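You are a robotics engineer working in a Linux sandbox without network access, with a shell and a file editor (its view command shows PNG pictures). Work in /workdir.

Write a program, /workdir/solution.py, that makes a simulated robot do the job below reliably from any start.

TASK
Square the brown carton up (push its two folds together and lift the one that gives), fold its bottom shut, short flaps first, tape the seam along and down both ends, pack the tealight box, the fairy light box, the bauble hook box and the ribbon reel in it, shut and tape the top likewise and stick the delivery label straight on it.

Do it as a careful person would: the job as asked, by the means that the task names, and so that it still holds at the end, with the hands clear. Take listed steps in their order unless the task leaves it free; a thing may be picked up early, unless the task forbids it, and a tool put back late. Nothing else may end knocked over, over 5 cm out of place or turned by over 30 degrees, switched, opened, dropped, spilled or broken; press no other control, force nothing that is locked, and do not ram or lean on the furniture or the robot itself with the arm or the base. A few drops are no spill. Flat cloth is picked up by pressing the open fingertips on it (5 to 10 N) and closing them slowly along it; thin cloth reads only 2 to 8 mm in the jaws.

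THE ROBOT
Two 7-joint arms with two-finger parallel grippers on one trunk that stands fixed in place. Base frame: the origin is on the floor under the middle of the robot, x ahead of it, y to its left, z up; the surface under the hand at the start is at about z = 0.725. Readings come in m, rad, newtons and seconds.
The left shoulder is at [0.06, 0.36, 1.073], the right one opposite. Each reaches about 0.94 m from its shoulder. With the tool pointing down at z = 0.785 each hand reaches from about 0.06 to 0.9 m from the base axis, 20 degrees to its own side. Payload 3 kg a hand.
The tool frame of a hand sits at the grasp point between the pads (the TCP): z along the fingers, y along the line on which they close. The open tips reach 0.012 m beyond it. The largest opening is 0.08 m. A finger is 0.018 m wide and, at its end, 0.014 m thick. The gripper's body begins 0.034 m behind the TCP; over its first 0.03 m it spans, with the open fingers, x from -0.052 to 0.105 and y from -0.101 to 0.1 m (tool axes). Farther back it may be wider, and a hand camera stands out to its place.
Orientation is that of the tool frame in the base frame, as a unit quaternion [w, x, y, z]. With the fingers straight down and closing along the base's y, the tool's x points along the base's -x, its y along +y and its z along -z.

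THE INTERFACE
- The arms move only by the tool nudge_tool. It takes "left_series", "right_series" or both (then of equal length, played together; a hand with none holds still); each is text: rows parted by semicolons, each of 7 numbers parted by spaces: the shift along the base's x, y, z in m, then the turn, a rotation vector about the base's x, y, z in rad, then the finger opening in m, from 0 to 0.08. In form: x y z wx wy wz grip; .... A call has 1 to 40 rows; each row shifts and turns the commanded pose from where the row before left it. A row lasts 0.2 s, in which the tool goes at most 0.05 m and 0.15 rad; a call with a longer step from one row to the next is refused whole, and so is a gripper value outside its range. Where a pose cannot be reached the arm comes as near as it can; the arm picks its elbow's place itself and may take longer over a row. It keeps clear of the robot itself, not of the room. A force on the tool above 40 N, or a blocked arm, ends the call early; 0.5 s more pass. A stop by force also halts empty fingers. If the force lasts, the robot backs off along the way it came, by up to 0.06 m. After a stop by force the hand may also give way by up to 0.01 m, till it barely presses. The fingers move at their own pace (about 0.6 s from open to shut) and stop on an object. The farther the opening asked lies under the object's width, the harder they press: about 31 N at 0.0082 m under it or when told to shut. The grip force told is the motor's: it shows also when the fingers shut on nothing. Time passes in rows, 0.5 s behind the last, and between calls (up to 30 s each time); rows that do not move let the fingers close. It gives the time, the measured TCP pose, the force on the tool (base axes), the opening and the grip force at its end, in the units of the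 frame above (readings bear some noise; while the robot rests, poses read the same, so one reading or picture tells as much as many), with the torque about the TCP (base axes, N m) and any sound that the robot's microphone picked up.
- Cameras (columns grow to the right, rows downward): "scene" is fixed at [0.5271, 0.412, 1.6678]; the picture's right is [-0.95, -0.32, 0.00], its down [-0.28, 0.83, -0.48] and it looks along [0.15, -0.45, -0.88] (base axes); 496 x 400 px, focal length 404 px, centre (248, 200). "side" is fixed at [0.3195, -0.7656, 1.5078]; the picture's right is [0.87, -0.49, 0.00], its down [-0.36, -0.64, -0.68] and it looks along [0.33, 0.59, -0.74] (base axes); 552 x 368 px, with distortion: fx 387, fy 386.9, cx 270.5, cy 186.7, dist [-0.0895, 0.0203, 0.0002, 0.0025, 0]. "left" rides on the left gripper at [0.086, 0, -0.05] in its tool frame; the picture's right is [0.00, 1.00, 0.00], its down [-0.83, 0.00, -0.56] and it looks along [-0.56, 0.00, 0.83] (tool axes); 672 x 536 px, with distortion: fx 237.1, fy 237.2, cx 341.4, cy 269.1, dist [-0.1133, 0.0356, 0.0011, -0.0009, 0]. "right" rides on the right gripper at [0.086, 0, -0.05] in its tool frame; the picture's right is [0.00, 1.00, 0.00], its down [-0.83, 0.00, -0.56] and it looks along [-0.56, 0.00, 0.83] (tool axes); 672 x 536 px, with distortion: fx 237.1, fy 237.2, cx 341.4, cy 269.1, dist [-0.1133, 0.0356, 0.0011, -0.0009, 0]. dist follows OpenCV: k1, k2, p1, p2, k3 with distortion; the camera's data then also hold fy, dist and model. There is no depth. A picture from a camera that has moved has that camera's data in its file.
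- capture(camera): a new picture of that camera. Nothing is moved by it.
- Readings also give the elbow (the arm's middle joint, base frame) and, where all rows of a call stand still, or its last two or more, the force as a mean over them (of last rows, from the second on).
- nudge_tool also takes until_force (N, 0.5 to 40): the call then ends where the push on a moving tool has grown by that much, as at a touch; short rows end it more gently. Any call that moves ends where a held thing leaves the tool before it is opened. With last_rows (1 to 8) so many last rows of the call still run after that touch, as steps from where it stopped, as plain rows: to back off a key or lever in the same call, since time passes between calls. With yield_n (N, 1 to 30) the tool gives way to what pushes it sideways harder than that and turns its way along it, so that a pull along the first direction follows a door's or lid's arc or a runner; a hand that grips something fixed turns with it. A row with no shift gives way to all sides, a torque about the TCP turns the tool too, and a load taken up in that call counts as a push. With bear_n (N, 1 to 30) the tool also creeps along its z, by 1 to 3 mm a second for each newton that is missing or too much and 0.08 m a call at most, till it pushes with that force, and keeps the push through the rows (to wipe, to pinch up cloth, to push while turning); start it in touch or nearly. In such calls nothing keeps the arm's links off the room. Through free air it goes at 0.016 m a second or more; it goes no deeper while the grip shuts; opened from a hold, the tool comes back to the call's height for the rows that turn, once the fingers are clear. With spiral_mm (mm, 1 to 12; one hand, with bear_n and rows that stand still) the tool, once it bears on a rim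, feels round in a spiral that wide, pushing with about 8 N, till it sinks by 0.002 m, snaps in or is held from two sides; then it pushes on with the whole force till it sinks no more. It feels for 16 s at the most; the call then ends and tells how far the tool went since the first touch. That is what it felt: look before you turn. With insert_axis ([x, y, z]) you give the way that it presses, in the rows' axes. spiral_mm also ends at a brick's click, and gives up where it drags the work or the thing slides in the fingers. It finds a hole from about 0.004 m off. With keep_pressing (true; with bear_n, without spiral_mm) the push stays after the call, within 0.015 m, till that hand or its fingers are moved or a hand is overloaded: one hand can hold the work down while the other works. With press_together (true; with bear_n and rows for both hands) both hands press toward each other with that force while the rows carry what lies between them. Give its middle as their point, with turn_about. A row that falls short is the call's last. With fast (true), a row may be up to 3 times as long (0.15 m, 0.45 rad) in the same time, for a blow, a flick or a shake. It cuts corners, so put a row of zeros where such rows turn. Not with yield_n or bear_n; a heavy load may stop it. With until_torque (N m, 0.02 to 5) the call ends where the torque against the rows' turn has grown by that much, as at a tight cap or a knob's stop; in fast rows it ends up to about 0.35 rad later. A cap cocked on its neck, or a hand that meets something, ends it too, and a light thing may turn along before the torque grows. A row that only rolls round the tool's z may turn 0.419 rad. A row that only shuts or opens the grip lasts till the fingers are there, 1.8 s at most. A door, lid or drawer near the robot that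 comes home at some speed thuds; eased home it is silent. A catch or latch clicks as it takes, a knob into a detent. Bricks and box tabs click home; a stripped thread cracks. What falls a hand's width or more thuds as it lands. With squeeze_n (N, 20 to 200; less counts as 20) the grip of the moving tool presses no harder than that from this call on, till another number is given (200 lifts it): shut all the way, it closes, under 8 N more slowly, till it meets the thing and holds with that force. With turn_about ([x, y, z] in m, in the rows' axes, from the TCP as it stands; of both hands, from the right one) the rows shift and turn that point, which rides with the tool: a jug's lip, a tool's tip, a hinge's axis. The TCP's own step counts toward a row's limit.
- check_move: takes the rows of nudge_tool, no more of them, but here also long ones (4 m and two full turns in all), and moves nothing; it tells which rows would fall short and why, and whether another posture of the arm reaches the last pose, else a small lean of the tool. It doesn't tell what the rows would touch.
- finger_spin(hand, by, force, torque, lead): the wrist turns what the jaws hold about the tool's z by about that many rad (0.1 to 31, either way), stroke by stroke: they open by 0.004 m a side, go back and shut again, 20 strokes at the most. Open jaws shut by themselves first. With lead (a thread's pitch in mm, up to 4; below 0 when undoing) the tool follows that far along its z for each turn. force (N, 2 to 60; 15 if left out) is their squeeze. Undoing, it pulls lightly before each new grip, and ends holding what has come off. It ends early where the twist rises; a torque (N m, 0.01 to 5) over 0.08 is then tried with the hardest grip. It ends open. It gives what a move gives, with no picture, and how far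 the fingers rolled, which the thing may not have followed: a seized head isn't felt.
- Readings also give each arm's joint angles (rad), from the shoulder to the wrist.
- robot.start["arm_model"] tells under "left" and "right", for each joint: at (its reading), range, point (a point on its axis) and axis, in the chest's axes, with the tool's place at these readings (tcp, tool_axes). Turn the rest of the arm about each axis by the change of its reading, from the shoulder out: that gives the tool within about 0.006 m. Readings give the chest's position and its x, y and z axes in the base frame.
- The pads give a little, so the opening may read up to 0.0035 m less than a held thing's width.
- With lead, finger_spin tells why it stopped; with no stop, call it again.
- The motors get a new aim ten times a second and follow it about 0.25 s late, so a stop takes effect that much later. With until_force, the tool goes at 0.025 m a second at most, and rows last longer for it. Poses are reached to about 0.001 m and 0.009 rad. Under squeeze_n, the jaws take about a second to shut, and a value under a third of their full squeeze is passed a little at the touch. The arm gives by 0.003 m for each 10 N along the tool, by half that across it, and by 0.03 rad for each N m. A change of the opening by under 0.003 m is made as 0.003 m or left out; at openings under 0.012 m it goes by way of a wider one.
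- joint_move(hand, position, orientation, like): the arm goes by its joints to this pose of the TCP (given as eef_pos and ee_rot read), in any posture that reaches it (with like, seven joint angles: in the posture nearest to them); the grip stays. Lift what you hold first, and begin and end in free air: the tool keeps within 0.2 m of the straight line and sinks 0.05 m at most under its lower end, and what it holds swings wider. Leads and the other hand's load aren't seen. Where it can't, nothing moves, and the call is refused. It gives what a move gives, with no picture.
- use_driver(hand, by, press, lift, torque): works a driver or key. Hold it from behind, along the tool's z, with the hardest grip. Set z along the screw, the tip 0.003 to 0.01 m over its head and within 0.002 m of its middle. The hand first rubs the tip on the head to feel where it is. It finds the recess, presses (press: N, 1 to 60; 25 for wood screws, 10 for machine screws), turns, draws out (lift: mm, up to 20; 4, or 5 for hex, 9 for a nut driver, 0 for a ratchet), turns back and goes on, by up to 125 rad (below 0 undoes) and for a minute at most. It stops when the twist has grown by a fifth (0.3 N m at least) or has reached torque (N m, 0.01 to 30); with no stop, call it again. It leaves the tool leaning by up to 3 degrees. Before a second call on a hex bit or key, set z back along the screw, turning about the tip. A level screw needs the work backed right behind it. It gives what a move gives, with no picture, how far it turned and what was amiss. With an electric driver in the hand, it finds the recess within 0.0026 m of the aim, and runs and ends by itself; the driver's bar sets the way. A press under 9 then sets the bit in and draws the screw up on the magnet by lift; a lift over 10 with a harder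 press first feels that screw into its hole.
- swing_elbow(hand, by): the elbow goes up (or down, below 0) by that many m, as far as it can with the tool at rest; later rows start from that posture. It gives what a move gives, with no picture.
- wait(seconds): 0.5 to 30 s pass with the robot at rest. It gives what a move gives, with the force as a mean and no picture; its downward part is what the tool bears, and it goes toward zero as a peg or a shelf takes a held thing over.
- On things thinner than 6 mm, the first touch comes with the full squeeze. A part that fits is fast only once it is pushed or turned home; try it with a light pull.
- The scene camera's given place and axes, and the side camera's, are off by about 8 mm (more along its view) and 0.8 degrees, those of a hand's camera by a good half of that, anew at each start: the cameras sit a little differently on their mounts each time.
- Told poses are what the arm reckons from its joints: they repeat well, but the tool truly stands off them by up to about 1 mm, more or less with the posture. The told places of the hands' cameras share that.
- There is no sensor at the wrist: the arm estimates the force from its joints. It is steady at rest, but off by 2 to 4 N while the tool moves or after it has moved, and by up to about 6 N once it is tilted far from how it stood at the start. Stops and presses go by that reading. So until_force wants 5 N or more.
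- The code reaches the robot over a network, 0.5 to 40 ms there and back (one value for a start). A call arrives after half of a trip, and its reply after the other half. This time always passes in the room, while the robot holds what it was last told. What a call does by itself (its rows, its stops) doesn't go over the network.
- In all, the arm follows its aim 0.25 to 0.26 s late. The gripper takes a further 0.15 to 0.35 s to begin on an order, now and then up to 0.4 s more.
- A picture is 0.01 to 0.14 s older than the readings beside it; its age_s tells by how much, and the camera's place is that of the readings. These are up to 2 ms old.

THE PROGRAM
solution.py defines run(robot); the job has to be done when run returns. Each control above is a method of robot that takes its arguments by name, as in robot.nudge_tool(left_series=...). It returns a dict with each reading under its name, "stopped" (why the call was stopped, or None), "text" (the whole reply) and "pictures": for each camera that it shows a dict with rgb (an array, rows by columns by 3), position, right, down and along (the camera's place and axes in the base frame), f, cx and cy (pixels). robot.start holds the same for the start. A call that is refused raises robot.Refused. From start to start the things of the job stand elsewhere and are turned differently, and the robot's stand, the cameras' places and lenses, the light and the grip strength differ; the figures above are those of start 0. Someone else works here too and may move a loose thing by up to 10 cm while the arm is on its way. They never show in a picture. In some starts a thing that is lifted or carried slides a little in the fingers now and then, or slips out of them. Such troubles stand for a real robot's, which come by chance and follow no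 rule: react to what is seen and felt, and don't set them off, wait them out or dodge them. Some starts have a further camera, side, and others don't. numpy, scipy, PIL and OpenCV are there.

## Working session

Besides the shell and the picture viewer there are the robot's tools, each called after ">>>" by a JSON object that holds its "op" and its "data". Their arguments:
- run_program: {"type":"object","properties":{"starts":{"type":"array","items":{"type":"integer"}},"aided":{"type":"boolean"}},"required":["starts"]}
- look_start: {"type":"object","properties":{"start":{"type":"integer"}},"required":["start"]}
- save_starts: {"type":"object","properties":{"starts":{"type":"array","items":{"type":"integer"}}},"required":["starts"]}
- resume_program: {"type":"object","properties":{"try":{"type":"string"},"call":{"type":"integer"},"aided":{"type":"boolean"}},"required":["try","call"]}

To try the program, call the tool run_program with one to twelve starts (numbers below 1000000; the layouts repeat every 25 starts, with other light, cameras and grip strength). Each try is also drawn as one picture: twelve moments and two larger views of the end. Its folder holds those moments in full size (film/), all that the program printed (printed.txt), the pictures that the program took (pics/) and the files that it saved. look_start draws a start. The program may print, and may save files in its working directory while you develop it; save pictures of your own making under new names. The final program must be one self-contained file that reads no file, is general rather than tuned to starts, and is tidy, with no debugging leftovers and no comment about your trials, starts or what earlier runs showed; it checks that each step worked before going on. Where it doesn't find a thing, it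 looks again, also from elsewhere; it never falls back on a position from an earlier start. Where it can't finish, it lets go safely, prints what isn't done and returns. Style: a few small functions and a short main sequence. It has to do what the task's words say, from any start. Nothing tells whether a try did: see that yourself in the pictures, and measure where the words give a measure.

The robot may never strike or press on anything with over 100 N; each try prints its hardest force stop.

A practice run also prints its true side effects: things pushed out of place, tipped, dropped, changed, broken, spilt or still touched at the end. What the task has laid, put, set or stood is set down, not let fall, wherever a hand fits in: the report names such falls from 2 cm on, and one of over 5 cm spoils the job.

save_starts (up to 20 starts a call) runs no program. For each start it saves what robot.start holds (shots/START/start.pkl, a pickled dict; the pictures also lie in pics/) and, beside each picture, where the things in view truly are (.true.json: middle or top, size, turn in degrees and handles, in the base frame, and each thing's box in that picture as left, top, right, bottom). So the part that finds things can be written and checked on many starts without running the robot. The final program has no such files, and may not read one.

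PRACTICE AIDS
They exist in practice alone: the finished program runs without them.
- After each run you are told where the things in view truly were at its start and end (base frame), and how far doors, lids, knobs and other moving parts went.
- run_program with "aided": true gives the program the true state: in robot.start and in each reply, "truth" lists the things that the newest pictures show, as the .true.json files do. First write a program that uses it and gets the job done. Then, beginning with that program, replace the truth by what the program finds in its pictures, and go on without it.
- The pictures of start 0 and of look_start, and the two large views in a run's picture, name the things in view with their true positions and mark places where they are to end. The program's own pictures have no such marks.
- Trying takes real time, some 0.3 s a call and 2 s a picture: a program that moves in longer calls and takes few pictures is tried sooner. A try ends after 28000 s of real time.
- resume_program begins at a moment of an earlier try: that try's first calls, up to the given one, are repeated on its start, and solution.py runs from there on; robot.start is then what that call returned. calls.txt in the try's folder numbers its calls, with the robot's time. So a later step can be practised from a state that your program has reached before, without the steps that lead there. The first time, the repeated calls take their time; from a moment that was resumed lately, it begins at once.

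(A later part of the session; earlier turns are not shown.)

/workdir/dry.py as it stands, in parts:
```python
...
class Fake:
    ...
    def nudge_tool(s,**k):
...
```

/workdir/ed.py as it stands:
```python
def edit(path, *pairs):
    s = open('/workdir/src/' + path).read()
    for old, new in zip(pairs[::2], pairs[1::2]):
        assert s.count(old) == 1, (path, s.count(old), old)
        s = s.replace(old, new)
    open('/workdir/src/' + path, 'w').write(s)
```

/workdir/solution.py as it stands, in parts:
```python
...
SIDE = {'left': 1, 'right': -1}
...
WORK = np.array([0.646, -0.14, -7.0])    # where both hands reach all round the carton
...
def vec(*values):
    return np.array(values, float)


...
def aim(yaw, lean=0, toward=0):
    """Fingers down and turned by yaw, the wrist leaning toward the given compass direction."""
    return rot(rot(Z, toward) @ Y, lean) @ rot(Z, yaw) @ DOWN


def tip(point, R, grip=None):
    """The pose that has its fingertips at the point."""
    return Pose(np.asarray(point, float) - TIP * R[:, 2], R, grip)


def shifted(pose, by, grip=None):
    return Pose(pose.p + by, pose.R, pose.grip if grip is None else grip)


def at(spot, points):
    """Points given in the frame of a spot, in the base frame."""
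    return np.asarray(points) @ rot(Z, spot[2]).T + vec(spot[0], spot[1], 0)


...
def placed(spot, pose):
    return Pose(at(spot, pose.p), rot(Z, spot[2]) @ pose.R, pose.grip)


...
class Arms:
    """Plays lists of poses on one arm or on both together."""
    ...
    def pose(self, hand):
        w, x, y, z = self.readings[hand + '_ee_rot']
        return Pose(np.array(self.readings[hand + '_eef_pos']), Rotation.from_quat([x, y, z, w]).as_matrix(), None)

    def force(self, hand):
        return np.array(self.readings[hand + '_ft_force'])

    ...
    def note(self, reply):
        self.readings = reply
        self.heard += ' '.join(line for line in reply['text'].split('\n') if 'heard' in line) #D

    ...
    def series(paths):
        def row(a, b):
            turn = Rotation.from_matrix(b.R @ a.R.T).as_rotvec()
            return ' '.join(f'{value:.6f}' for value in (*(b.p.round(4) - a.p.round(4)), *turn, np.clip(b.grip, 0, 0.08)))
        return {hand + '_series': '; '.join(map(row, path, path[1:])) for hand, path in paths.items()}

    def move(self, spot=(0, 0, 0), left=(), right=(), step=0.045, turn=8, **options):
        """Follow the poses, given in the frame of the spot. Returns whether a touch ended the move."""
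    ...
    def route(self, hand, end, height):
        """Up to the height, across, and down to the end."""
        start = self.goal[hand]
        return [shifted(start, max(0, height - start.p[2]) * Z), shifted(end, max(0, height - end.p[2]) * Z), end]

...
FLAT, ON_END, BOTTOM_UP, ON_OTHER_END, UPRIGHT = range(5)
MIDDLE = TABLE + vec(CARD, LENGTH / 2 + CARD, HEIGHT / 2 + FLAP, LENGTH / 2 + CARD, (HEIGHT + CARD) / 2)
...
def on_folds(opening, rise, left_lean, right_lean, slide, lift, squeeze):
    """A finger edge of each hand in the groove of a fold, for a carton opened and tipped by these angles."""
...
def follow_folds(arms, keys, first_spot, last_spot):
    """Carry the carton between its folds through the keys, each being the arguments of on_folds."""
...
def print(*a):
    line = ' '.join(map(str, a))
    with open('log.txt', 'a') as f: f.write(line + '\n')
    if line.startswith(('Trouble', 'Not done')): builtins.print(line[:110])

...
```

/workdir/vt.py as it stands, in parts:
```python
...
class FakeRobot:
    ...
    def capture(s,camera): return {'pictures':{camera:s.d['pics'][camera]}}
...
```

```bash
cd /workdir; grep -hE "raised|bent " runs/06[348]_start*/log.txt | paste - - | head -40; for f in runs/06[348]_start*/log.txt; do echo $f $(grep -A1 "bent " $f | sed -n 2p); done; cat runs/068_start165/printed.txt | head -30; ls runs/068_start165/
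```

```text
   raised [-0.5  4.1 -2.3] [-1.7 -3.9  0.4]	   bent [0.2 3.5 0.6] [-0.7 -4.9  3.3]
   raised [ 0.2  4.4 -2.7] [ 0.4 -5.3 -1.1]	   bent [ 2.9  6.3 -3. ] [-0.7 -7.6 -2. ]
   raised [-0.5  4.  -1.3] [-0.4 -5.4 -0.1]	   bent [ 1.6  6.8 -1.8] [ 0.7 -8.4 -2.2]
   raised [ 1.   4.6 -2.1] [-1.9 -2.5  0.1]	   bent [-1.5  5.1 -1.1] [-0.8 -5.2 -0.2]
   raised [ 0.   0.6 -1.6] [ 0.6 -3.   2.6]	   bent [-1.4  2.5  1.2] [-0.9 -4.7  0.2]
   raised [-0.9  3.5 -3. ] [-0.4 -5.1  0.4]	   bent [0.4 4.5 0.1] [-1.7 -8.5  0.5]
   raised [-0.1  3.1 -3.5] [ 1.8 -4.9 -1.6]	   bent [ 1.   5.7 -2.7] [-0.6 -4.3 -1.5]
   raised [ 0.5  3.5 -1.2] [ 0.9 -3.9  1. ]	   bent [ 1.1  7.7 -1.3] [-0.8 -6.8 -0.4]
   raised [ 2.   5.5 -3.3] [ 0.4 -4.5 -1. ]	   bent [-0.4  8.7 -1.8] [-0.6 -7.4 -2.4]
   raised [-0.9  5.4 -3.2] [ 0.8 -3.4 -1.3]	   bent [ 1.   5.7 -0.3] [ 0.2 -5.4  0.2]
   raised [-1.8  5.6 -1.2] [ 1.  -3.9  0.6]	   bent [-2.9  7.4  2.3] [-0.6 -5.6 -1.7]
   raised [ 1.6  3.8 -3.1] [-0.3 -5.  -1.1]	   bent [ 2.2  8.7 -4.5] [-1.5 -6.4 -1. ]
   raised [ 2.   3.3 -2.8] [-2.  -4.9 -1. ]	   bent [ 0.8  6.9 -4.7] [-0.8 -5.2  0.2]
   raised [ 1.4  4.7 -1.3] [ 1.  -1.9  0. ]	   bent [ 5.3  7.2 -0.1] [ 1.  -4.7 -0.4]
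   raised [ 1.7  4.  -1.4] [ 0.9 -3.8  0. ]	   bent [ 1.4  7.4 -3.3] [-0.2 -8.4 -0.9]
   raised [-0.2  6.2  0.5] [-2.  -1.5 -2.1]	   bent [ 1.2 11.2  0.2] [ 0.8 -4.  -0.1]
   raised [ 0.5  2.6 -1.5] [-0.9 -2.1  0. ]	   bent [ 0.9  7.9 -0.9] [ 0.  -6.   1.4]
   raised [ 0.4  4.4 -1.6] [-1.6 -4.6 -3.4]	   bent [2.1 3.  0.5] [-2.2 -4.9  0. ]
   raised [ 1.9  4.4 -2.3] [ 0.5 -4.9  0.2]	   bent [3.7 4.8 2. ] [ 0.2 -5.2 -0.3]
   raised [ 1.6  4.3 -1.2] [-1.8 -1.5 -4.4]	   bent [0.8 5.1 0.6] [-2.4 -5.  -5.4]
   raised [ 0.5  5.  -1. ] [-0.1 -5.1 -0.9]	   bent [-0.4  7.6 -4.6] [-0.5 -7.6 -0.4]
   raised [ 0.5  2.4 -2.1] [ 0.2 -3.7 -0.9]	   bent [ 2.3  6.4 -2.3] [-0.8 -8.1 -1.9]
   raised [ 0.1  3.1 -3.5] [-1.4 -1.9  0. ]	   bent [ 0.4  5.7 -2.9] [-0.3 -5.3 -0.7]
   raised [-0.9  4.6 -2.5] [ 1.1 -3.4 -0.2]	   bent [ 0.5  5.2 -1.9] [-0.3 -3.9 -0.3]
   raised [-0.1  2.8 -3.3] [-0.2 -4.  -0.6]	   bent [-1.6  8.1 -1.5] [-0.1 -5.2 -0.6]
   raised [ 1.6  3.4 -3.8] [-2.2 -3.8 -1.5]	   bent [ 2.9  6.3 -3.5] [-1.5 -6.  -0.5]
   raised [ 0.1  3.1 -2.5] [ 0.3 -4.7  0. ]	   bent [1.9 2.7 0.3] [-1.  -7.  -1.7]
   raised [ 0.1  2.8 -3.3] [-1.9 -3.8  1.2]	   bent [-0.4  1.3 -1.6] [-0.8 -5.4  0.9]
   raised [ 0.8  2.8 -1.9] [-1.5 -5.4 -0.9]	   bent [ 1.2  4.7 -1.2] [-3.2 -6.7 -1.2]
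   raised [-1.5  5.1  0.1] [ 1.7 -3.9 -1. ]	   bent [-0.7  9.   3.1] [-0.9 -7.5 -1.6]
   raised [-2.   2.3 -3.2] [ 1.5 -4.   2.1]	   bent [ 0.8  4.6 -1.9] [-2.2 -8.3  2.1]
   raised [ 0.9  3.3 -2.8] [ 0.4 -5.9 -0.8]	   bent [-1.8  4.2  2.4] [ 0.5 -9.  -0.4]
   raised [-0.5  3.5 -0.8] [ 0.8 -3.1 -0.4]	   bent [-0.3  5.3 -1.4] [ 0.7 -6.3 -1.6]
   raised [ 0.8  4.4 -1.5] [ 0.3 -2.5 -0.1]	   bent [ 2.7  8.3 -2.4] [-1.2 -7.   0. ]
   raised [ 1.1  4.5 -1.5] [ 2.  -2.2 -1.5]	   bent [6.1 7.3 0.1] [ 0.7 -6.6 -1.1]
   raised [-0.5  4.5 -1.6] [ 1.4 -2.6  2. ]	   bent [2.8 2.7 1.7] [-1.  -6.   0.6]
runs/063_start153/log.txt sight carton 2 1.64 [ 0.6464 -0.1472 -7.6936] [16. 0. 0. 0. 0.]
runs/063_start154/log.txt sight carton 2 1.77 [ 0.6439 -0.1448 -7.1572] [16. 0. 0. 0. 0.]
runs/063_start155/log.txt sight carton 2 1.82 [ 0.6443 -0.1466 -7.4043] [15. 0. 0. 0. 0.]
runs/063_start156/log.txt sight carton 2 1.81 [ 0.6468 -0.1468 -7.6225] [15. 0. 0. 0. 0.]
runs/063_start157/log.txt sight carton 2 1.78 [ 0.6461 -0.1465 -6.7671] [16. 0. 0. 0. 0.]
runs/063_start158/log.txt sight carton 2 1.77 [ 0.6449 -0.1463 -7.1603] [16. 0. 0. 0. 0.]
runs/063_start159/log.txt sight carton 2 1.8 [ 0.6442 -0.1468 -7.3416] [16. 0. 0. 0. 0.]
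runs/063_start160/log.txt sight carton 2 1.8 [ 0.6447 -0.1461 -7.104 ] [15. 0. 0. 0. 0.]
runs/063_start161/log.txt sight carton 2 1.83 [ 0.647 -0.1472 -7.2327] [15. 0. 0. 0. 0.]
runs/063_start162/log.txt sight carton 2 1.79 [ 0.6447 -0.144 -7.6231] [16. 0. 0. 0. 0.]
runs/063_start163/log.txt sight carton 2 1.84 [ 0.6462 -0.1434 -7.3457] [16. 0. 0. 0. 0.]
runs/063_start174/log.txt sight carton 2 1.8 [ 0.6458 -0.1474 -7.0097] [16. 0. 0. 0. 0.]
runs/064_start103/log.txt sight carton 2 1.81 [ 0.6466 -0.148 -7.2322] [15. 0. 0. 0. 0.]
runs/064_start124/log.txt sight carton 2 1.77 [ 0.6458 -0.1462 -7.0331] [13. 0. 0. 0. 0.]
runs/064_start129/log.txt sight carton 2 1.81 [ 0.6455 -0.1471 -7.4188] [15. 0. 0. 0. 0.]
runs/064_start130/log.txt sight carton 2 1.74 [ 0.6449 -0.1472 -6.6719] [15. 0. 0. 0. 0.]
runs/064_start134/log.txt sight carton 2 1.81 [ 0.6463 -0.1473 -6.6785] [15. 0. 0. 0. 0.]
runs/064_start135/log.txt sight carton 2 1.74 [ 0.6449 -0.1443 -7.4438] [16. 0. 0. 0. 0.]
runs/064_start136/log.txt sight carton 2 1.82 [ 0.646 -0.1464 -7.4431] [16. 0. 0. 0. 0.]
runs/064_start142/log.txt sight carton 2 1.85 [ 0.6439 -0.1448 -7.2289] [16. 0. 0. 0. 0.]
runs/064_start148/log.txt sight carton 2 1.72 [ 0.6452 -0.1442 -6.8132] [15. 0. 0. 0. 0.]
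runs/064_start154/log.txt sight carton 2 1.77 [ 0.6446 -0.1471 -7.4385] [15. 0. 0. 0. 0.]
runs/064_start159/log.txt sight carton 2 1.77 [ 0.645 -0.1475 -7.2049] [15. 0. 0. 0. 0.]
runs/064_start162/log.txt sight carton 2 1.76 [ 0.6456 -0.1439 -7.3037] [16. 0. 0. 0. 0.]
runs/068_start164/log.txt sight carton 2 1.78 [ 0.6444 -0.1471 -7.5649] [15. 0. 0. 0. 0.]
runs/068_start165/log.txt sight carton 2 0.5 [ 0.6502 0.0022 23.3713] [15. 0. 0. 0. 0.]
runs/068_start166/log.txt sight carton 2 1.74 [ 0.6463 -0.1446 -7.0701] [16. 0. 0. 0. 0.]
runs/068_start167/log.txt sight carton 2 1.79 [ 0.6459 -0.1436 -6.4802] [16. 0. 0. 0. 0.]
runs/068_start168/log.txt sight carton 2 1.76 [ 0.6443 -0.1477 -7.3866] [15. 0. 0. 0. 0.]
runs/068_start169/log.txt sight carton 2 1.76 [ 0.6454 -0.1466 -7.4204] [15. 0. 0. 0. 0.]
runs/068_start170/log.txt sight carton 2 1.73 [ 0.6454 -0.1448 -7.219 ] [16. 0. 0. 0. 0.]
runs/068_start171/log.txt sight carton 2 1.82 [ 0.6449 -0.1469 -7.0356] [15. 0. 0. 0. 0.]
runs/068_start172/log.txt sight carton 2 1.79 [ 0.646 -0.1471 -7.1662] [15. 0. 0. 0. 0.]
runs/068_start173/log.txt sight carton 2 1.77 [ 0.6458 -0.1471 -6.5833] [15. 0. 0. 0. 0.]
runs/068_start175/log.txt sight carton 2 1.71 [ 0.6439 -0.1468 -7.7142] [15. 0. 0. 0. 0.]
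runs/068_start176/log.txt sight carton 2 1.84 [ 0.6461 -0.1458 -7.3026] [16. 0. 0. 0. 0.]
Trouble: the carton is not where it was
Trouble: the carton is not found
Trouble: the carton is not found
Trouble: the carton is not found
Trouble: the carton is not found
Trouble: the carton is not found
Trouble: the carton is not found
Trouble: the carton is not found
Trouble: the carton is not found
Trouble: the carton is not found
Not done square the carton up
calls.txt
film
film.png
log.txt
look001_survey.pkl
look002_survey.pkl
look003_survey.pkl
look004_survey.pkl
look005_survey.pkl
look006_survey.pkl
look007_survey.pkl
look008_survey.pkl
look009_slide_flat_approach.pkl
look010_make_room_slide_flat.pkl
look011_close_in_approach.pkl
look012_close_in_stays.pkl
look013_fetch_goods_move_aside.pkl
look014_open_up_approach.pkl
look015_open_up_approach.pkl
look016_inspect_carton_approach.pkl
look017_inspect_carton_approach.pkl
look018_survey.pkl
look019_survey.pkl
look020_survey.pkl
look021_survey.pkl
look022_survey.pkl
look023_survey.pkl
look024_survey.pkl
look025_survey.pkl
look026_survey.pkl
look027_survey.pkl
look028_survey.pkl
look029_survey.pkl
look030_survey.pkl
look031_survey.pkl
look032_survey.pkl
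look033_survey.pkl
look034_survey.pkl
look035_survey.pkl
look036_survey.pkl
look037_survey.pkl
look038_survey.pkl
look039_survey.pkl
look040_survey.pkl
look041_survey.pkl
look042_survey.pkl
look043_survey.pkl
look044_survey.pkl
look045_survey.pkl
look046_survey.pkl
look047_survey.pkl
look048_survey.pkl
look049_survey.pkl
look050_survey.pkl
look051_survey.pkl
look052_survey.pkl
look053_survey.pkl
look054_survey.pkl
look055_survey.pkl
look056_survey.pkl
look057_survey.pkl
look058_survey.pkl
look059_survey.pkl
look060_survey.pkl
look061_survey.pkl
look062_survey.pkl
look063_survey.pkl
look064_survey.pkl
look065_survey.pkl
look066_survey.pkl
look067_survey.pkl
look068_survey.pkl
look069_survey.pkl
look070_survey.pkl
look071_survey.pkl
look072_survey.pkl
look073_survey.pkl
look074_survey.pkl
look075_survey.pkl
look076_survey.pkl
look077_survey.pkl
look078_survey.pkl
look079_survey.pkl
look080_survey.pkl
look081_survey.pkl
look082_survey.pkl
look083_survey.pkl
look084_survey.pkl
look085_survey.pkl
look086_survey.pkl
look087_survey.pkl
look088_survey.pkl
look089_survey.pkl
look090_survey.pkl
look091_survey.pkl
look092_survey.pkl
look093_survey.pkl
look094_survey.pkl
look095_survey.pkl
look096_survey.pkl
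look097_survey.pkl
look098_survey.pkl
look099_survey.pkl
look100_survey.pkl
look101_survey.pkl
look102_survey.pkl
look103_survey.pkl
look104_survey.pkl
look105_survey.pkl
look106_survey.pkl
look107_survey.pkl
look108_survey.pkl
look109_survey.pkl
look110_survey.pkl
look111_survey.pkl
look112_survey.pkl
look113_survey.pkl
look114_survey.pkl
look115_survey.pkl
look116_survey.pkl
look117_survey.pkl
look118_survey.pkl
look119_survey.pkl
look120_survey.pkl
look121_survey.pkl
look122_survey.pkl
look123_survey.pkl
look124_survey.pkl
look125_survey.pkl
look126_survey.pkl
look127_survey.pkl
look128_survey.pkl
look129_survey.pkl
look130_survey.pkl
look131_survey.pkl
look132_survey.pkl
look133_survey.pkl
look134_survey.pkl
look135_survey.pkl
look136_survey.pkl
look137_survey.pkl
look138_survey.pkl
look139_survey.pkl
look140_survey.pkl
look141_survey.pkl
look142_survey.pkl
look143_survey.pkl
pics
printed.txt
solution.py
stage00.pkl
stage01.pkl
```

```bash
cd /workdir; cat src/[1-5]_*.py > solution.py; cat >> solution.py <<'E'


def run(robot):
    np.set_printoptions(suppress=True, linewidth=200)
    arms = Arms(robot)
    goal = vec(*at(WORK, 0.0365 * Y)[:2], WORK[2])
    bent = (135, 43, 80, 32, -0.04, 0.008, 0.002)
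    l, r = on_folds(*bent)
    arms.goal = {'left': placed(goal, l), 'right': placed(goal, r)}
    print({h: (1000 * (arms.pose(h).p - arms.goal[h].p)).round(1) for h in SIDE})
    def shot(tag):
        print(tag, arms.readings['time'], arms.force('left'), arms.force('right'), arms.heard); arms.heard = ''
        for c in ('scene', 'side', 'left', 'right'):
            try: cv2.imwrite(f'{tag}_{c}.png', robot.capture(camera=c)['pictures'][c]['rgb'][..., ::-1])
            except robot.Refused: pass
    shot('a')
    follow_folds(arms, [bent, (115, 62, 45, 48, 0, 0.008, 0.002), (100, 74, 25, 58, 0.03, 0.003, 0.002),
                        (90, 78, 15, 58, 0.04, 0.0005, 0.002), (84, 76, 15, 56, 0.04, 0.0005, 0.002)], goal, goal)
    shot('b')
    left, right = arms.goal['left'], arms.goal['right']
    arms.move(left=[shifted(left, vec(0, 0.02, 0.03))], right=[shifted(right, vec(0, -0.025, 0.02))], step=0.01)
    shot('c')
    arms.move(left=[shifted(left, vec(0, 0.08, 0.06))], right=[shifted(right, vec(0, -0.06, 0.13))])
    shot('d')
E
```

```text
(no output)
```

>>> {"op": "resume_program", "data": {"try": "068_start165", "call": 53, "aided": true}}

```text
start 165: the program ran to its end; ended at 136 s after 19 calls; force stops 0; side effects: none; picture: runs/069_start165/film.png
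truly, at the start (base frame, m): brown carton middle [0.689, -0.057, 0.727], turned -70.0 degrees; tealight box middle [0.642, 0.266, 0.743], turned -41.0 degrees; brown carton inside top [0.647, -0.072, 0.803], turned -70.0 degrees; fairy light box middle [0.821, 0.32, 0.745], turned 35.0 degrees; bauble hook box middle [0.715, 0.142, 0.737], turned 117.0 degrees; ribbon reel middle [0.939, 0.248, 0.74], turned 80.0 degrees; delivery label middle [0.8, -0.617, 0.8], turned -117.0 degrees; brown carton back bottom flap middle [0.656, -0.228, 0.736], turned to 0.0 degrees (shut 90.0, open 0.0); brown carton front bottom flap middle [0.605, -0.087, 0.727], turned to 0.0 degrees (shut 90.0, open 0.0); brown carton left bottom flap middle [0.597, -0.052, 0.733], turned to 0.0 degrees (shut 90.0, open 0.0); brown carton back wall middle [0.739, -0.198, 0.736], turned to 178.0 degrees (shut 90.0, open 0.0); brown carton left wall middle [0.677, -0.024, 0.733], turned to 2.0 degrees (shut 90.0, open 0.0); brown carton back top flap middle [0.823, -0.168, 0.736], turned to 0.0 degrees (shut 90.0, open 0.0); brown carton front top flap middle [0.772, -0.027, 0.727], turned to 0.0 degrees (shut 90.0, open 0.0); brown carton left top flap middle [0.757, 0.005, 0.733], turned to 0.0 degrees (shut 90.0, open 0.0); red tape gun middle [0.754, -0.448, 0.754], turned -6.0 degrees
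truly, at the end (base frame, m): brown carton middle [0.656, -0.069, 0.834], turned -97.0 degrees; tealight box middle [0.642, 0.266, 0.743], turned -41.0 degrees; fairy light box middle [0.821, 0.32, 0.745], turned 35.0 degrees; bauble hook box middle [0.715, 0.142, 0.737], turned 117.0 degrees; ribbon reel middle [0.72, 0.34, 0.74], turned -1.0 degrees; delivery label middle [0.8, -0.617, 0.8], turned -117.0 degrees; brown carton back wall middle [0.638, -0.222, 0.835], turned to 106.2 degrees (shut 90.0, open 0.0); brown carton back top flap middle [0.727, -0.232, 0.835], turned to 0.0 degrees (shut 90.0, open 0.0); brown carton back bottom flap middle [0.55, -0.211, 0.835], turned to 0.0 degrees (shut 90.0, open 0.0); brown carton left wall middle [0.651, -0.115, 0.942], turned to 73.8 degrees (shut 90.0, open 0.0); brown carton left bottom flap middle [0.567, -0.105, 0.942], turned to 0.0 degrees (shut 90.0, open 0.0); brown carton left top flap middle [0.735, -0.125, 0.942], turned to 0.0 degrees (shut 90.0, open 0.0); brown carton front bottom flap middle [0.568, -0.059, 0.834], turned to 0.1 degrees (shut 90.0, open 0.0); red tape gun middle [0.754, -0.448, 0.754], turned -6.0 degrees; brown carton front top flap middle [0.745, -0.08, 0.834], turned to 0.1 degrees (shut 90.0, open 0.0); label feeder middle [0.823, -0.628, 0.762], turned -117.0 degrees
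truly, parts that move: brown carton back bottom flap turns from 90 (shut) to 0 (open) degrees: 0 at the start, 0 to 0 on the way, 0 at the end; brown carton front bottom flap turns from 90 (shut) to 0 (open) degrees: 0 at the start, 0 to 0.1 on the way, 0.1 at the end; brown carton left bottom flap turns from 90 (shut) to 0 (open) degrees: 0 at the start, 0 to 0 on the way, 0 at the end; brown carton back wall turns from 90 (shut) to 0 (open) degrees: 178 at the start, 45 to 178 on the way, 106.2 at the end; brown carton left wall turns from 90 (shut) to 0 (open) degrees: 2 at the start, 2 to 135 on the way, 73.8 at the end; brown carton back top flap turns from 90 (shut) to 0 (open) degrees: 0 at the start, 0 to 0 on the way, 0 at the end; brown carton front top flap turns from 90 (shut) to 0 (open) degrees: 0 at the start, 0 to 0.1 on the way, 0.1 at the end; brown carton left top flap turns from 90 (shut) to 0 (open) degrees: 0 at the start, 0 to 0 on the way, 0 at the end
{'left': array([0.7, 3.7, 0. ]), 'right': array([ 0.5, -2.4,  0.4])}
a 126.1 [ 2.9  6.3 -3.5] [-1.5 -6.  -0.5] 
b 133.8 [-0.7 -0.3  4. ] [ 0.4 -4.7  1.8] 
c 135.2 [ 1.6 -0.3 -0.5] [ 0.4  2.  -0.8] 
d 136.4 [ 1.3 -1.  -0.1] [ 0.6  0.9 -1.9]
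```

```bash
cd /workdir; cd runs/069_start165; ls; python3 ../../mont.py /tmp/a.png 4 0.8 a_scene.png b_scene.png c_scene.png d_scene.png a_side.png b_side.png c_side.png d_side.png; cat ../../mont.py | head -30
```

```text
a_left.png
a_right.png
a_scene.png
a_side.png
b_left.png
b_right.png
b_scene.png
b_side.png
c_left.png
c_right.png
c_scene.png
c_side.png
calls.txt
d_left.png
d_right.png
d_scene.png
d_side.png
film
film.png
pics
printed.txt
solution.py
import sys,glob
from PIL import Image, ImageDraw
# usage: mont.py out cols scale files...
out,cols,sc=sys.argv[1],int(sys.argv[2]),float(sys.argv[3])
fs=sys.argv[4:]
ims=[]
for f in fs:
    crop=None
    if '@' in f:
        f,c=f.split('@'); crop=tuple(map(int,c.split(',')))
    im=Image.open(f).convert('RGB')
    if crop: im=im.crop(crop)
    im=im.resize((int(im.width*sc),int(im.height*sc)),Image.LANCZOS)
    ImageDraw.Draw(im).text((3,3),f.split('/')[-1],fill=(255,255,0))
    ims.append(im)
w=max(i.width for i in ims);h=max(i.height for i in ims)
W=Image.new('RGB',(w*cols,h*((len(ims)+cols-1)//cols)))
for k,im in enumerate(ims): W.paste(im,((k%cols)*w,(k//cols)*h))
W.save(out)
```

View /tmp/a.png

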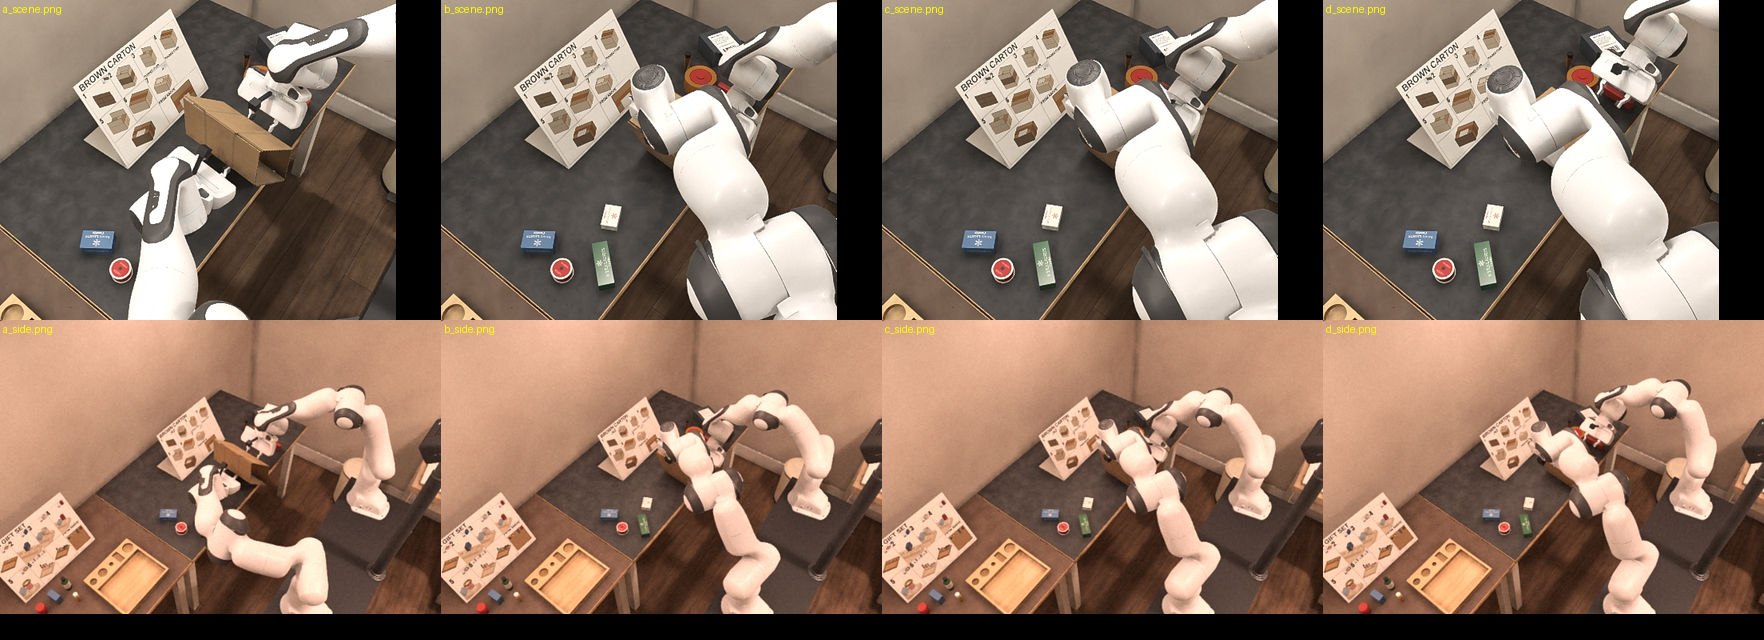

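```bash
cd /workdir; cat src/[1-5]_*.py > solution.py; cat >> solution.py <<'E'


def run(robot):
    np.set_printoptions(suppress=True, linewidth=200)
    arms = Arms(robot)
    for h in SIDE: arms.goal[h] = arms.goal[h]._replace(grip=0.05)
    def shot(tag):
        t = None
        for c in ('scene', 'side', 'left', 'right'):
            try:
                r = robot.capture(camera=c); cv2.imwrite(f'{tag}_{c}.png', r['pictures'][c]['rgb'][..., ::-1])
                t = t or [(x['name'], x.get('middle')) for x in r['truth'] if x['name'] == 'brown carton']
            except robot.Refused: pass
        print(tag, arms.readings['time'], t, arms.readings['left_eef_pos'], arms.readings['right_eef_pos'], arms.heard); arms.heard = ''
    shot('a')
    ends = {hand: tip((-0.02, 0.21 * s, MIDDLE[ON_END] + 0.23), aim(-90 * s, 12, 90 * s), 0.08) for hand, s in SIDE.items()}
    paths = arms.paths({h: arms.route(h, placed(WORK, e), 1.06) for h, e in ends.items()}, 0.045, 8)
    n = len(paths['left']); print(n)
    for k in range(0, n - 1, 6):
        arms.note(robot.nudge_tool(**arms.series({h: p[k:k + 7] for h, p in paths.items()})))
        shot(f'b{k:02d}')
E
```

```text
(no output)
```

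>>> {"op": "resume_program", "data": {"try": "068_start165", "call": 56, "aided": true}}

```text
start 165: the program ran to its end; ended at 147 s after 34 calls; force stops 0; side effects: none; picture: runs/070_start165/film.png
truly, at the start (base frame, m): brown carton middle [0.689, -0.057, 0.727], turned -70.0 degrees; tealight box middle [0.642, 0.266, 0.743], turned -41.0 degrees; brown carton inside top [0.647, -0.072, 0.803], turned -70.0 degrees; fairy light box middle [0.821, 0.32, 0.745], turned 35.0 degrees; bauble hook box middle [0.715, 0.142, 0.737], turned 117.0 degrees; ribbon reel middle [0.939, 0.248, 0.74], turned 80.0 degrees; delivery label middle [0.8, -0.617, 0.8], turned -117.0 degrees; brown carton back bottom flap middle [0.656, -0.228, 0.736], turned to 0.0 degrees (shut 90.0, open 0.0); brown carton front bottom flap middle [0.605, -0.087, 0.727], turned to 0.0 degrees (shut 90.0, open 0.0); brown carton left bottom flap middle [0.597, -0.052, 0.733], turned to 0.0 degrees (shut 90.0, open 0.0); brown carton back wall middle [0.739, -0.198, 0.736], turned to 178.0 degrees (shut 90.0, open 0.0); brown carton left wall middle [0.677, -0.024, 0.733], turned to 2.0 degrees (shut 90.0, open 0.0); brown carton back top flap middle [0.823, -0.168, 0.736], turned to 0.0 degrees (shut 90.0, open 0.0); brown carton front top flap middle [0.772, -0.027, 0.727], turned to 0.0 degrees (shut 90.0, open 0.0); brown carton left top flap middle [0.757, 0.005, 0.733], turned to 0.0 degrees (shut 90.0, open 0.0); red tape gun middle [0.754, -0.448, 0.754], turned -6.0 degrees
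truly, at the end (base frame, m): brown carton middle [0.666, 0.0, 0.739], turned -97.0 degrees; tealight box middle [0.642, 0.266, 0.743], turned -41.0 degrees; fairy light box middle [0.821, 0.32, 0.745], turned 35.0 degrees; bauble hook box middle [0.715, 0.142, 0.737], turned 117.0 degrees; ribbon reel middle [0.72, 0.34, 0.74], turned -1.0 degrees; delivery label middle [0.8, -0.617, 0.8], turned -117.0 degrees; brown carton left wall middle [0.673, 0.062, 0.813], turned to 57.0 degrees (shut 90.0, open 0.0); brown carton left bottom flap middle [0.589, 0.072, 0.813], turned to 0.0 degrees (shut 90.0, open 0.0); brown carton back wall middle [0.655, -0.095, 0.859], turned to 123.0 degrees (shut 90.0, open 0.0); brown carton back bottom flap middle [0.566, -0.085, 0.859], turned to 0.0 degrees (shut 90.0, open 0.0); brown carton left top flap middle [0.758, 0.052, 0.813], turned to 0.0 degrees (shut 90.0, open 0.0); brown carton back top flap middle [0.743, -0.106, 0.859], turned to 0.0 degrees (shut 90.0, open 0.0); brown carton right wall middle [0.647, -0.158, 0.785], turned to 57.0 degrees (shut 90.0, open 0.0); brown carton front bottom flap middle [0.578, 0.011, 0.739], turned to 0.1 degrees (shut 90.0, open 0.0); brown carton right bottom flap middle [0.563, -0.147, 0.785], turned to 0.1 degrees (shut 90.0, open 0.0); brown carton front top flap middle [0.754, -0.01, 0.739], turned to 0.1 degrees (shut 90.0, open 0.0)
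truly, parts that move: brown carton back bottom flap turns from 90 (shut) to 0 (open) degrees: 0 at the start, 0 to 0 on the way, 0 at the end; brown carton front bottom flap turns from 90 (shut) to 0 (open) degrees: 0 at the start, 0 to 0.1 on the way, 0.1 at the end; brown carton left bottom flap turns from 90 (shut) to 0 (open) degrees: 0 at the start, 0 to 0 on the way, 0 at the end; brown carton back wall turns from 90 (shut) to 0 (open) degrees: 178 at the start, 45 to 178 on the way, 123 at the end; brown carton left wall turns from 90 (shut) to 0 (open) degrees: 2 at the start, 2 to 135 on the way, 57 at the end; brown carton back top flap turns from 90 (shut) to 0 (open) degrees: 0 at the start, 0 to 0 on the way, 0 at the end; brown carton front top flap turns from 90 (shut) to 0 (open) degrees: 0 at the start, 0 to 0.1 on the way, 0.1 at the end; brown carton left top flap turns from 90 (shut) to 0 (open) degrees: 0 at the start, 0 to 0 on the way, 0 at the end
a 136.1 [('brown carton', None)] [0.6585, 0.0447, 1.0101] [0.6312, -0.3207, 0.8796] 
35
b00 138.4 [('brown carton', None)] [0.6582, 0.0456, 1.0611] [0.6298, -0.3216, 1.0615] 
b06 140.2 [('brown carton', None)] [0.6573, 0.0521, 1.0655] [0.6238, -0.3276, 1.0655] 
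b12 142.1 [('brown carton', None)] [0.656, 0.0581, 1.0698] [0.6169, -0.3331, 1.0709] 
b18 143.9 [('brown carton', None)] [0.6541, 0.0638, 1.0749] [0.6101, -0.3393, 1.0742] 
b24 145.7 [('brown carton', None)] [0.6529, 0.0699, 1.0788] [0.6039, -0.3455, 1.0784] 
b30 147.2 [('brown carton', None)] [0.6525, 0.073, 1.0809] [0.6009, -0.3486, 1.0806]
```

```bash
cd /workdir; cd runs/070_start165; python3 ../../mont.py /tmp/a.png 3 0.9 a_scene.png a_left.png a_right.png b00_scene.png b00_left.png b00_right.png b06_scene.png b06_left.png b06_right.png
```

```text
(no output)
```

View /tmp/a.png

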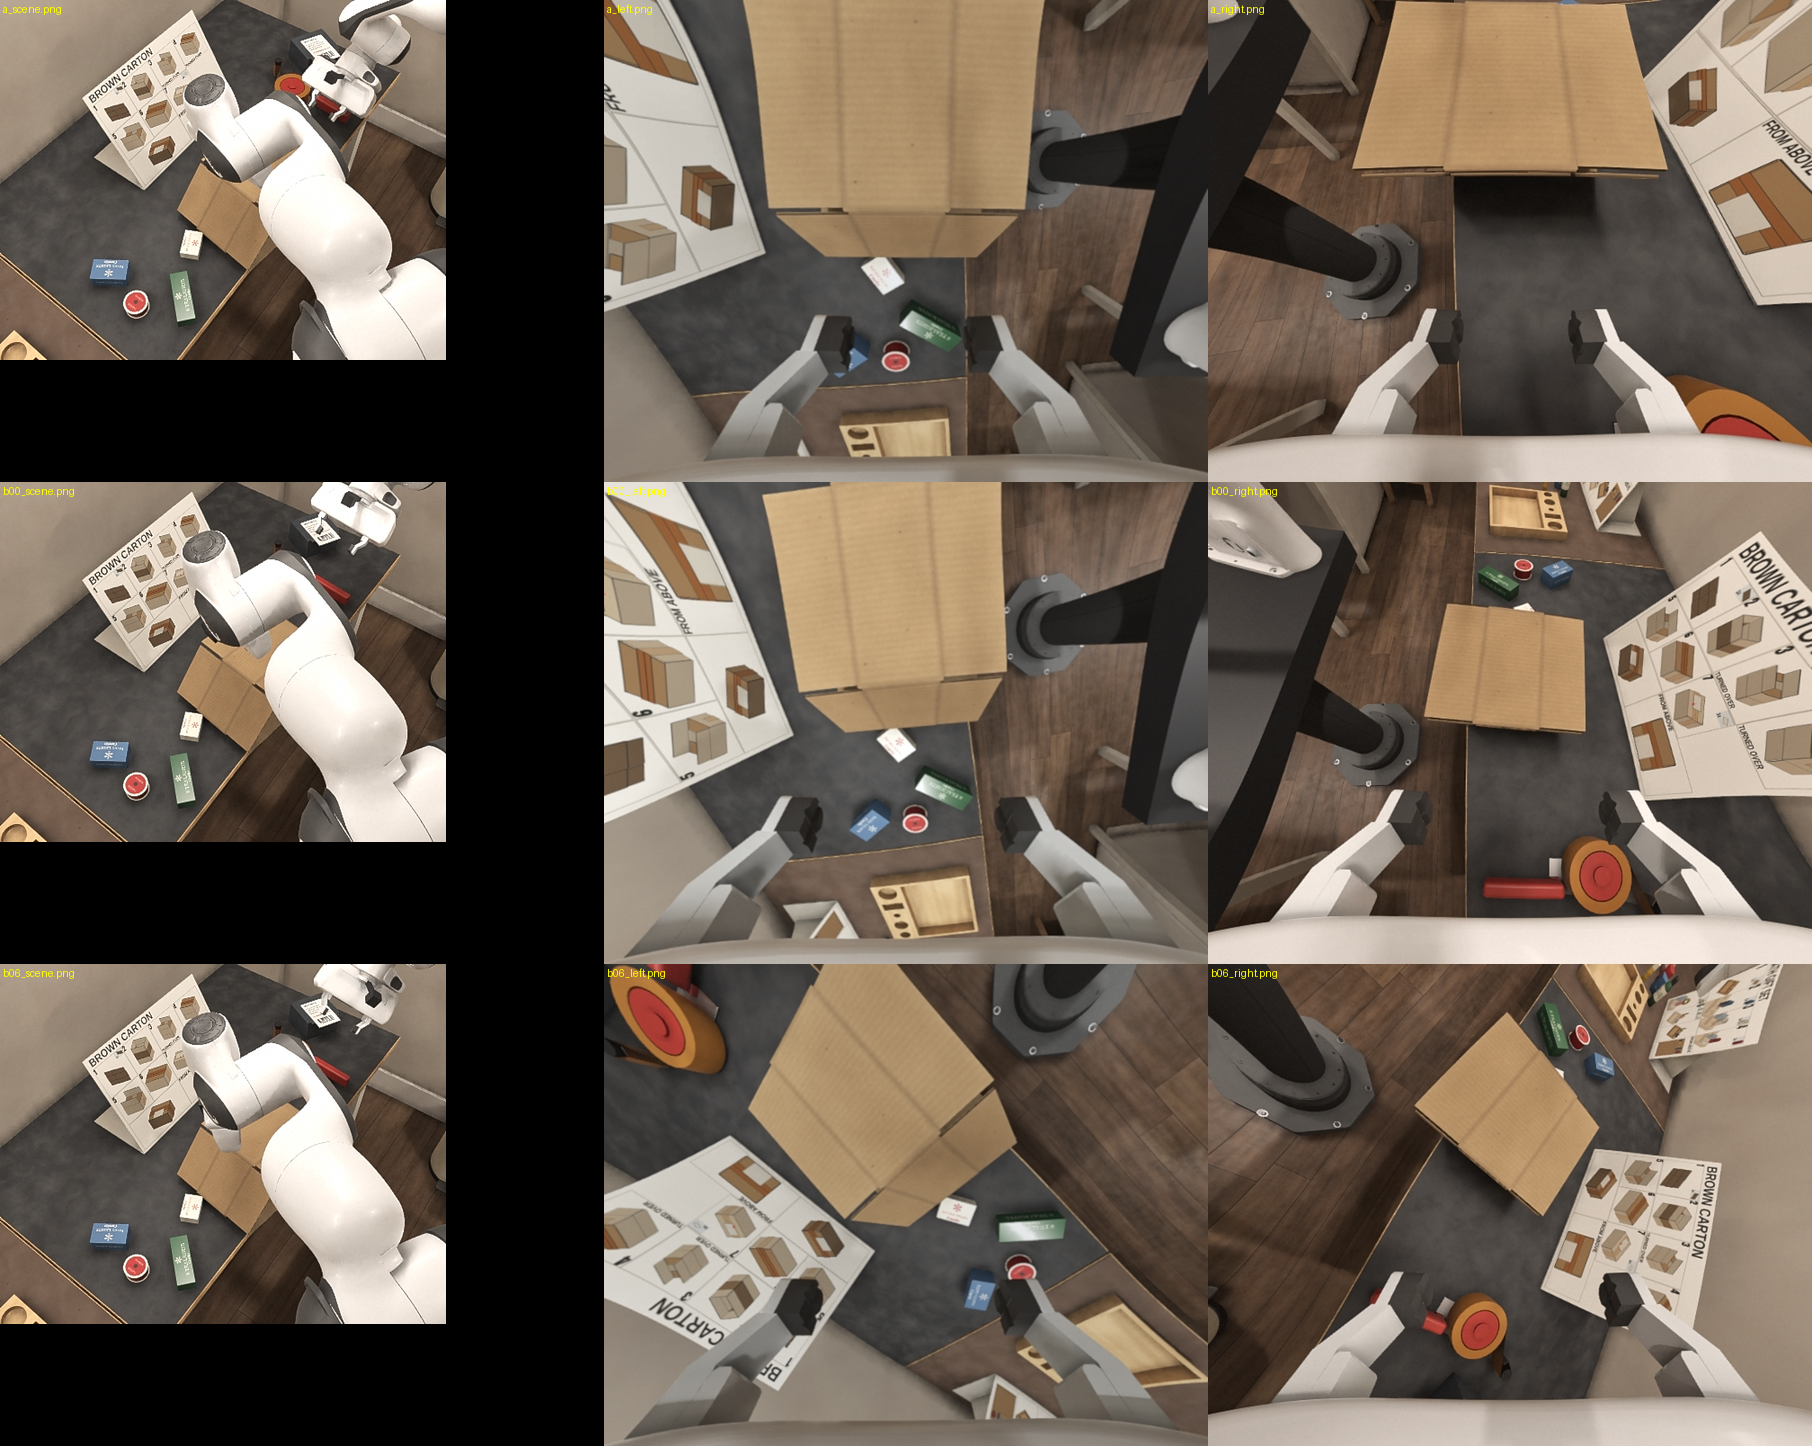

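```bash
cd /workdir; python3 - <<'E'
from ed import edit
edit('4_steps.py', """    arms.move(left=[shifted(left, vec(0, 0.02, 0.03))], right=[shifted(right, vec(0, -0.025, 0.02))], step=0.01)
""", """    arms.move(right=[shifted(right, vec(0, -0.02, 0.002))], step=0.005)     # it settles while its top is still held
    arms.move(left=[shifted(left, vec(0, 0.02, 0.03))], right=[shifted(right, vec(0, -0.03, 0.025))], step=0.006)
""")
E
cat src/[1-5]_*.py > solution.py; cat >> solution.py <<'E'


def run(robot):
    np.set_printoptions(suppress=True, linewidth=200)
    arms = Arms(robot)
    goal = vec(*at(WORK, 0.0365 * Y)[:2], WORK[2])
    bent = (135, 43, 80, 32, -0.04, 0.008, 0.002)
    l, r = on_folds(*bent)
    arms.goal = {'left': placed(goal, l), 'right': placed(goal, r)}
    def shot(tag):
        T = {}
        for c in ('side', 'left', 'right'):
            r = robot.capture(camera=c); cv2.imwrite(f'{tag}_{c}.png', r['pictures'][c]['rgb'][..., ::-1])
            T.update({x['name']: x for x in r['truth']})
        print(tag, arms.readings['time'], arms.force('left'), arms.force('right'), arms.heard); arms.heard = ''
        for n, x in T.items():
            if n == 'brown carton' or 'wall' in n: print('    ', n, {k: v for k, v in x.items() if k not in ('name', 'size') and 'box' not in k})
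    follow_folds(arms, [bent, (115, 62, 45, 48, 0, 0.008, 0.002), (100, 74, 25, 58, 0.03, 0.003, 0.002),
                        (90, 78, 15, 58, 0.04, 0.0005, 0.002), (84, 76, 15, 56, 0.04, 0.0005, 0.002)], goal, goal)
    shot('b')
    left, right = arms.goal['left'], arms.goal['right']
    arms.move(right=[shifted(right, vec(0, -0.02, 0.002))], step=0.005)
    shot('c')
    arms.move(left=[shifted(left, vec(0, 0.02, 0.03))], right=[shifted(right, vec(0, -0.03, 0.025))], step=0.006)
    shot('d')
    arms.move(left=[shifted(left, vec(0, 0.08, 0.06))], right=[shifted(right, vec(0, -0.06, 0.13))])
    shot('e')
E
```

```text
(no output)
```

>>> {"op": "resume_program", "data": {"try": "068_start165", "call": 53, "aided": true}}

```text
start 165: the program ran to its end; ended at 139 s after 16 calls; force stops 0; side effects: none; picture: runs/071_start165/film.png
truly, at the start (base frame, m): brown carton middle [0.689, -0.057, 0.727], turned -70.0 degrees; tealight box middle [0.642, 0.266, 0.743], turned -41.0 degrees; brown carton inside top [0.647, -0.072, 0.803], turned -70.0 degrees; fairy light box middle [0.821, 0.32, 0.745], turned 35.0 degrees; bauble hook box middle [0.715, 0.142, 0.737], turned 117.0 degrees; ribbon reel middle [0.939, 0.248, 0.74], turned 80.0 degrees; delivery label middle [0.8, -0.617, 0.8], turned -117.0 degrees; brown carton back bottom flap middle [0.656, -0.228, 0.736], turned to 0.0 degrees (shut 90.0, open 0.0); brown carton front bottom flap middle [0.605, -0.087, 0.727], turned to 0.0 degrees (shut 90.0, open 0.0); brown carton left bottom flap middle [0.597, -0.052, 0.733], turned to 0.0 degrees (shut 90.0, open 0.0); brown carton back wall middle [0.739, -0.198, 0.736], turned to 178.0 degrees (shut 90.0, open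 0.0); brown carton left wall middle [0.677, -0.024, 0.733], turned to 2.0 degrees (shut 90.0, open 0.0); brown carton back top flap middle [0.823, -0.168, 0.736], turned to 0.0 degrees (shut 90.0, open 0.0); brown carton front top flap middle [0.772, -0.027, 0.727], turned to 0.0 degrees (shut 90.0, open 0.0); brown carton left top flap middle [0.757, 0.005, 0.733], turned to 0.0 degrees (shut 90.0, open 0.0); red tape gun middle [0.754, -0.448, 0.754], turned -6.0 degrees
truly, at the end (base frame, m): brown carton middle [0.666, 0.0, 0.739], turned -97.0 degrees; tealight box middle [0.642, 0.266, 0.743], turned -41.0 degrees; fairy light box middle [0.821, 0.32, 0.745], turned 35.0 degrees; bauble hook box middle [0.715, 0.142, 0.737], turned 117.0 degrees; ribbon reel middle [0.72, 0.34, 0.74], turned -1.0 degrees; delivery label middle [0.8, -0.617, 0.8], turned -117.0 degrees; brown carton right wall middle [0.647, -0.157, 0.785], turned to 57.0 degrees (shut 90.0, open 0.0); brown carton left wall middle [0.673, 0.063, 0.813], turned to 57.0 degrees (shut 90.0, open 0.0); brown carton right top flap middle [0.731, -0.167, 0.785], turned to 0.1 degrees (shut 90.0, open 0.0); brown carton back wall middle [0.654, -0.095, 0.859], turned to 123.0 degrees (shut 90.0, open 0.0); brown carton right bottom flap middle [0.563, -0.147, 0.785], turned to 0.1 degrees (shut 90.0, open 0.0); brown carton left bottom flap middle [0.589, 0.073, 0.813], turned to 0.0 degrees (shut 90.0, open 0.0); brown carton back bottom flap middle [0.566, -0.084, 0.859], turned to 0.0 degrees (shut 90.0, open 0.0); brown carton left top flap middle [0.758, 0.053, 0.813], turned to 0.0 degrees (shut 90.0, open 0.0); brown carton back top flap middle [0.743, -0.105, 0.859], turned to 0.0 degrees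 (shut 90.0, open 0.0); red tape gun middle [0.754, -0.448, 0.754], turned -6.0 degrees
truly, parts that move: brown carton back bottom flap turns from 90 (shut) to 0 (open) degrees: 0 at the start, 0 to 0 on the way, 0 at the end; brown carton front bottom flap turns from 90 (shut) to 0 (open) degrees: 0 at the start, 0 to 0.1 on the way, 0.1 at the end; brown carton left bottom flap turns from 90 (shut) to 0 (open) degrees: 0 at the start, 0 to 0 on the way, 0 at the end; brown carton back wall turns from 90 (shut) to 0 (open) degrees: 178 at the start, 45 to 178 on the way, 123 at the end; brown carton left wall turns from 90 (shut) to 0 (open) degrees: 2 at the start, 2 to 135 on the way, 57 at the end; brown carton back top flap turns from 90 (shut) to 0 (open) degrees: 0 at the start, 0 to 0 on the way, 0 at the end; brown carton front top flap turns from 90 (shut) to 0 (open) degrees: 0 at the start, 0 to 0.1 on the way, 0.1 at the end; brown carton left top flap turns from 90 (shut) to 0 (open) degrees: 0 at the start, 0 to 0 on the way, 0 at the end
: [0.653, -0.107, 0.884], 'now': 45.0, 'shut_open': [90.0, 0.0]}
     brown carton right wall {'centre': [0.643, -0.187, 0.727], 'moves': 'turns', 'axis': [-0.99, 0.12, 0.0], 'pivot': [0.652, -0.112, 0.728], 'now': 45.0, 'shut_open': [90.0, 0.0]}
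     brown carton back wall {'centre': [0.644, -0.185, 0.808], 'moves': 'turns', 'axis': [-0.99, 0.12, 0.0], 'pivot': [0.635, -0.261, 0.729], 'now': 135.0, 'shut_open': [90.0, 0.0]}
c 135.2 [-0.2 -0.3  0.1] [ 0.9  1.7 -1.2] 
     brown carton {'centre': [0.666, 0.0, 0.739], 'yaw': -97.0, 'tilt': 7, 'foot_top_z': [0.725, 0.754]}
     brown carton back wall {'centre': [0.654, -0.095, 0.859], 'moves': 'turns', 'axis': [-0.99, 0.12, 0.0], 'pivot': [0.641, -0.203, 0.844], 'now': 123.1, 'shut_open': [90.0, 0.0]}
     brown carton right wall {'centre': [0.647, -0.157, 0.785], 'moves': 'turns', 'axis': [-0.99, 0.12, 0.0], 'pivot': [0.653, -0.108, 0.728], 'now': 56.9, 'shut_open': [90.0, 0.0]}
     brown carton left wall {'centre': [0.673, 0.063, 0.813], 'moves': 'turns', 'axis': [-0.99, 0.12, 0.0], 'pivot': [0.667, 0.014, 0.869], 'now': 56.9, 'shut_open': [90.0, 0.0]}
d 137.2 [ 0.8 -1.3 -1.7] [ 0.4  1.4 -1.9] 
     brown carton {'centre': [0.666, 0.0, 0.739], 'yaw': -97.0, 'tilt': 7, 'foot_top_z': [0.725, 0.754]}
     brown carton right wall {'centre': [0.647, -0.157, 0.785], 'moves': 'turns', 'axis': [-0.99, 0.12, 0.0], 'pivot': [0.653, -0.108, 0.728], 'now': 57.0, 'shut_open': [90.0, 0.0]}
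     brown carton back wall {'centre': [0.654, -0.095, 0.859], 'moves': 'turns', 'axis': [-0.99, 0.12, 0.0], 'pivot': [0.641, -0.203, 0.844], 'now': 123.0, 'shut_open': [90.0, 0.0]}
     brown carton left wall {'centre': [0.673, 0.063, 0.813], 'moves': 'turns', 'axis': [-0.99, 0.12, 0.0], 'pivot': [0.667, 0.014, 0.87], 'now': 57.0, 'shut_open': [90.0, 0.0]}
e 139.2 [ 1.7 -0.6  0.5] [ 0.4 -0.4 -1.3] 
     brown carton {'centre': [0.666, 0.0, 0.739], 'yaw': -97.0, 'tilt': 7, 'foot_top_z': [0.725, 0.754]}
     brown carton right wall {'centre': [0.647, -0.157, 0.785], 'moves': 'turns', 'axis': [-0.99, 0.12, 0.0], 'pivot': [0.653, -0.108, 0.728], 'now': 57.0, 'shut_open': [90.0, 0.0]}
     brown carton left wall {'centre': [0.673, 0.063, 0.813], 'moves': 'turns', 'axis': [-0.99, 0.12, 0.0], 'pivot': [0.667, 0.014, 0.87], 'now': 57.0, 'shut_open': [90.0, 0.0]}
     brown carton back wall {'centre': [0.654, -0.095, 0.859], 'moves': 'turns', 'axis': [-0.99, 0.12, 0.0], 'pivot': [0.641, -0.203, 0.844], 'now': 123.0, 'shut_open': [90.0, 0.0]}
```

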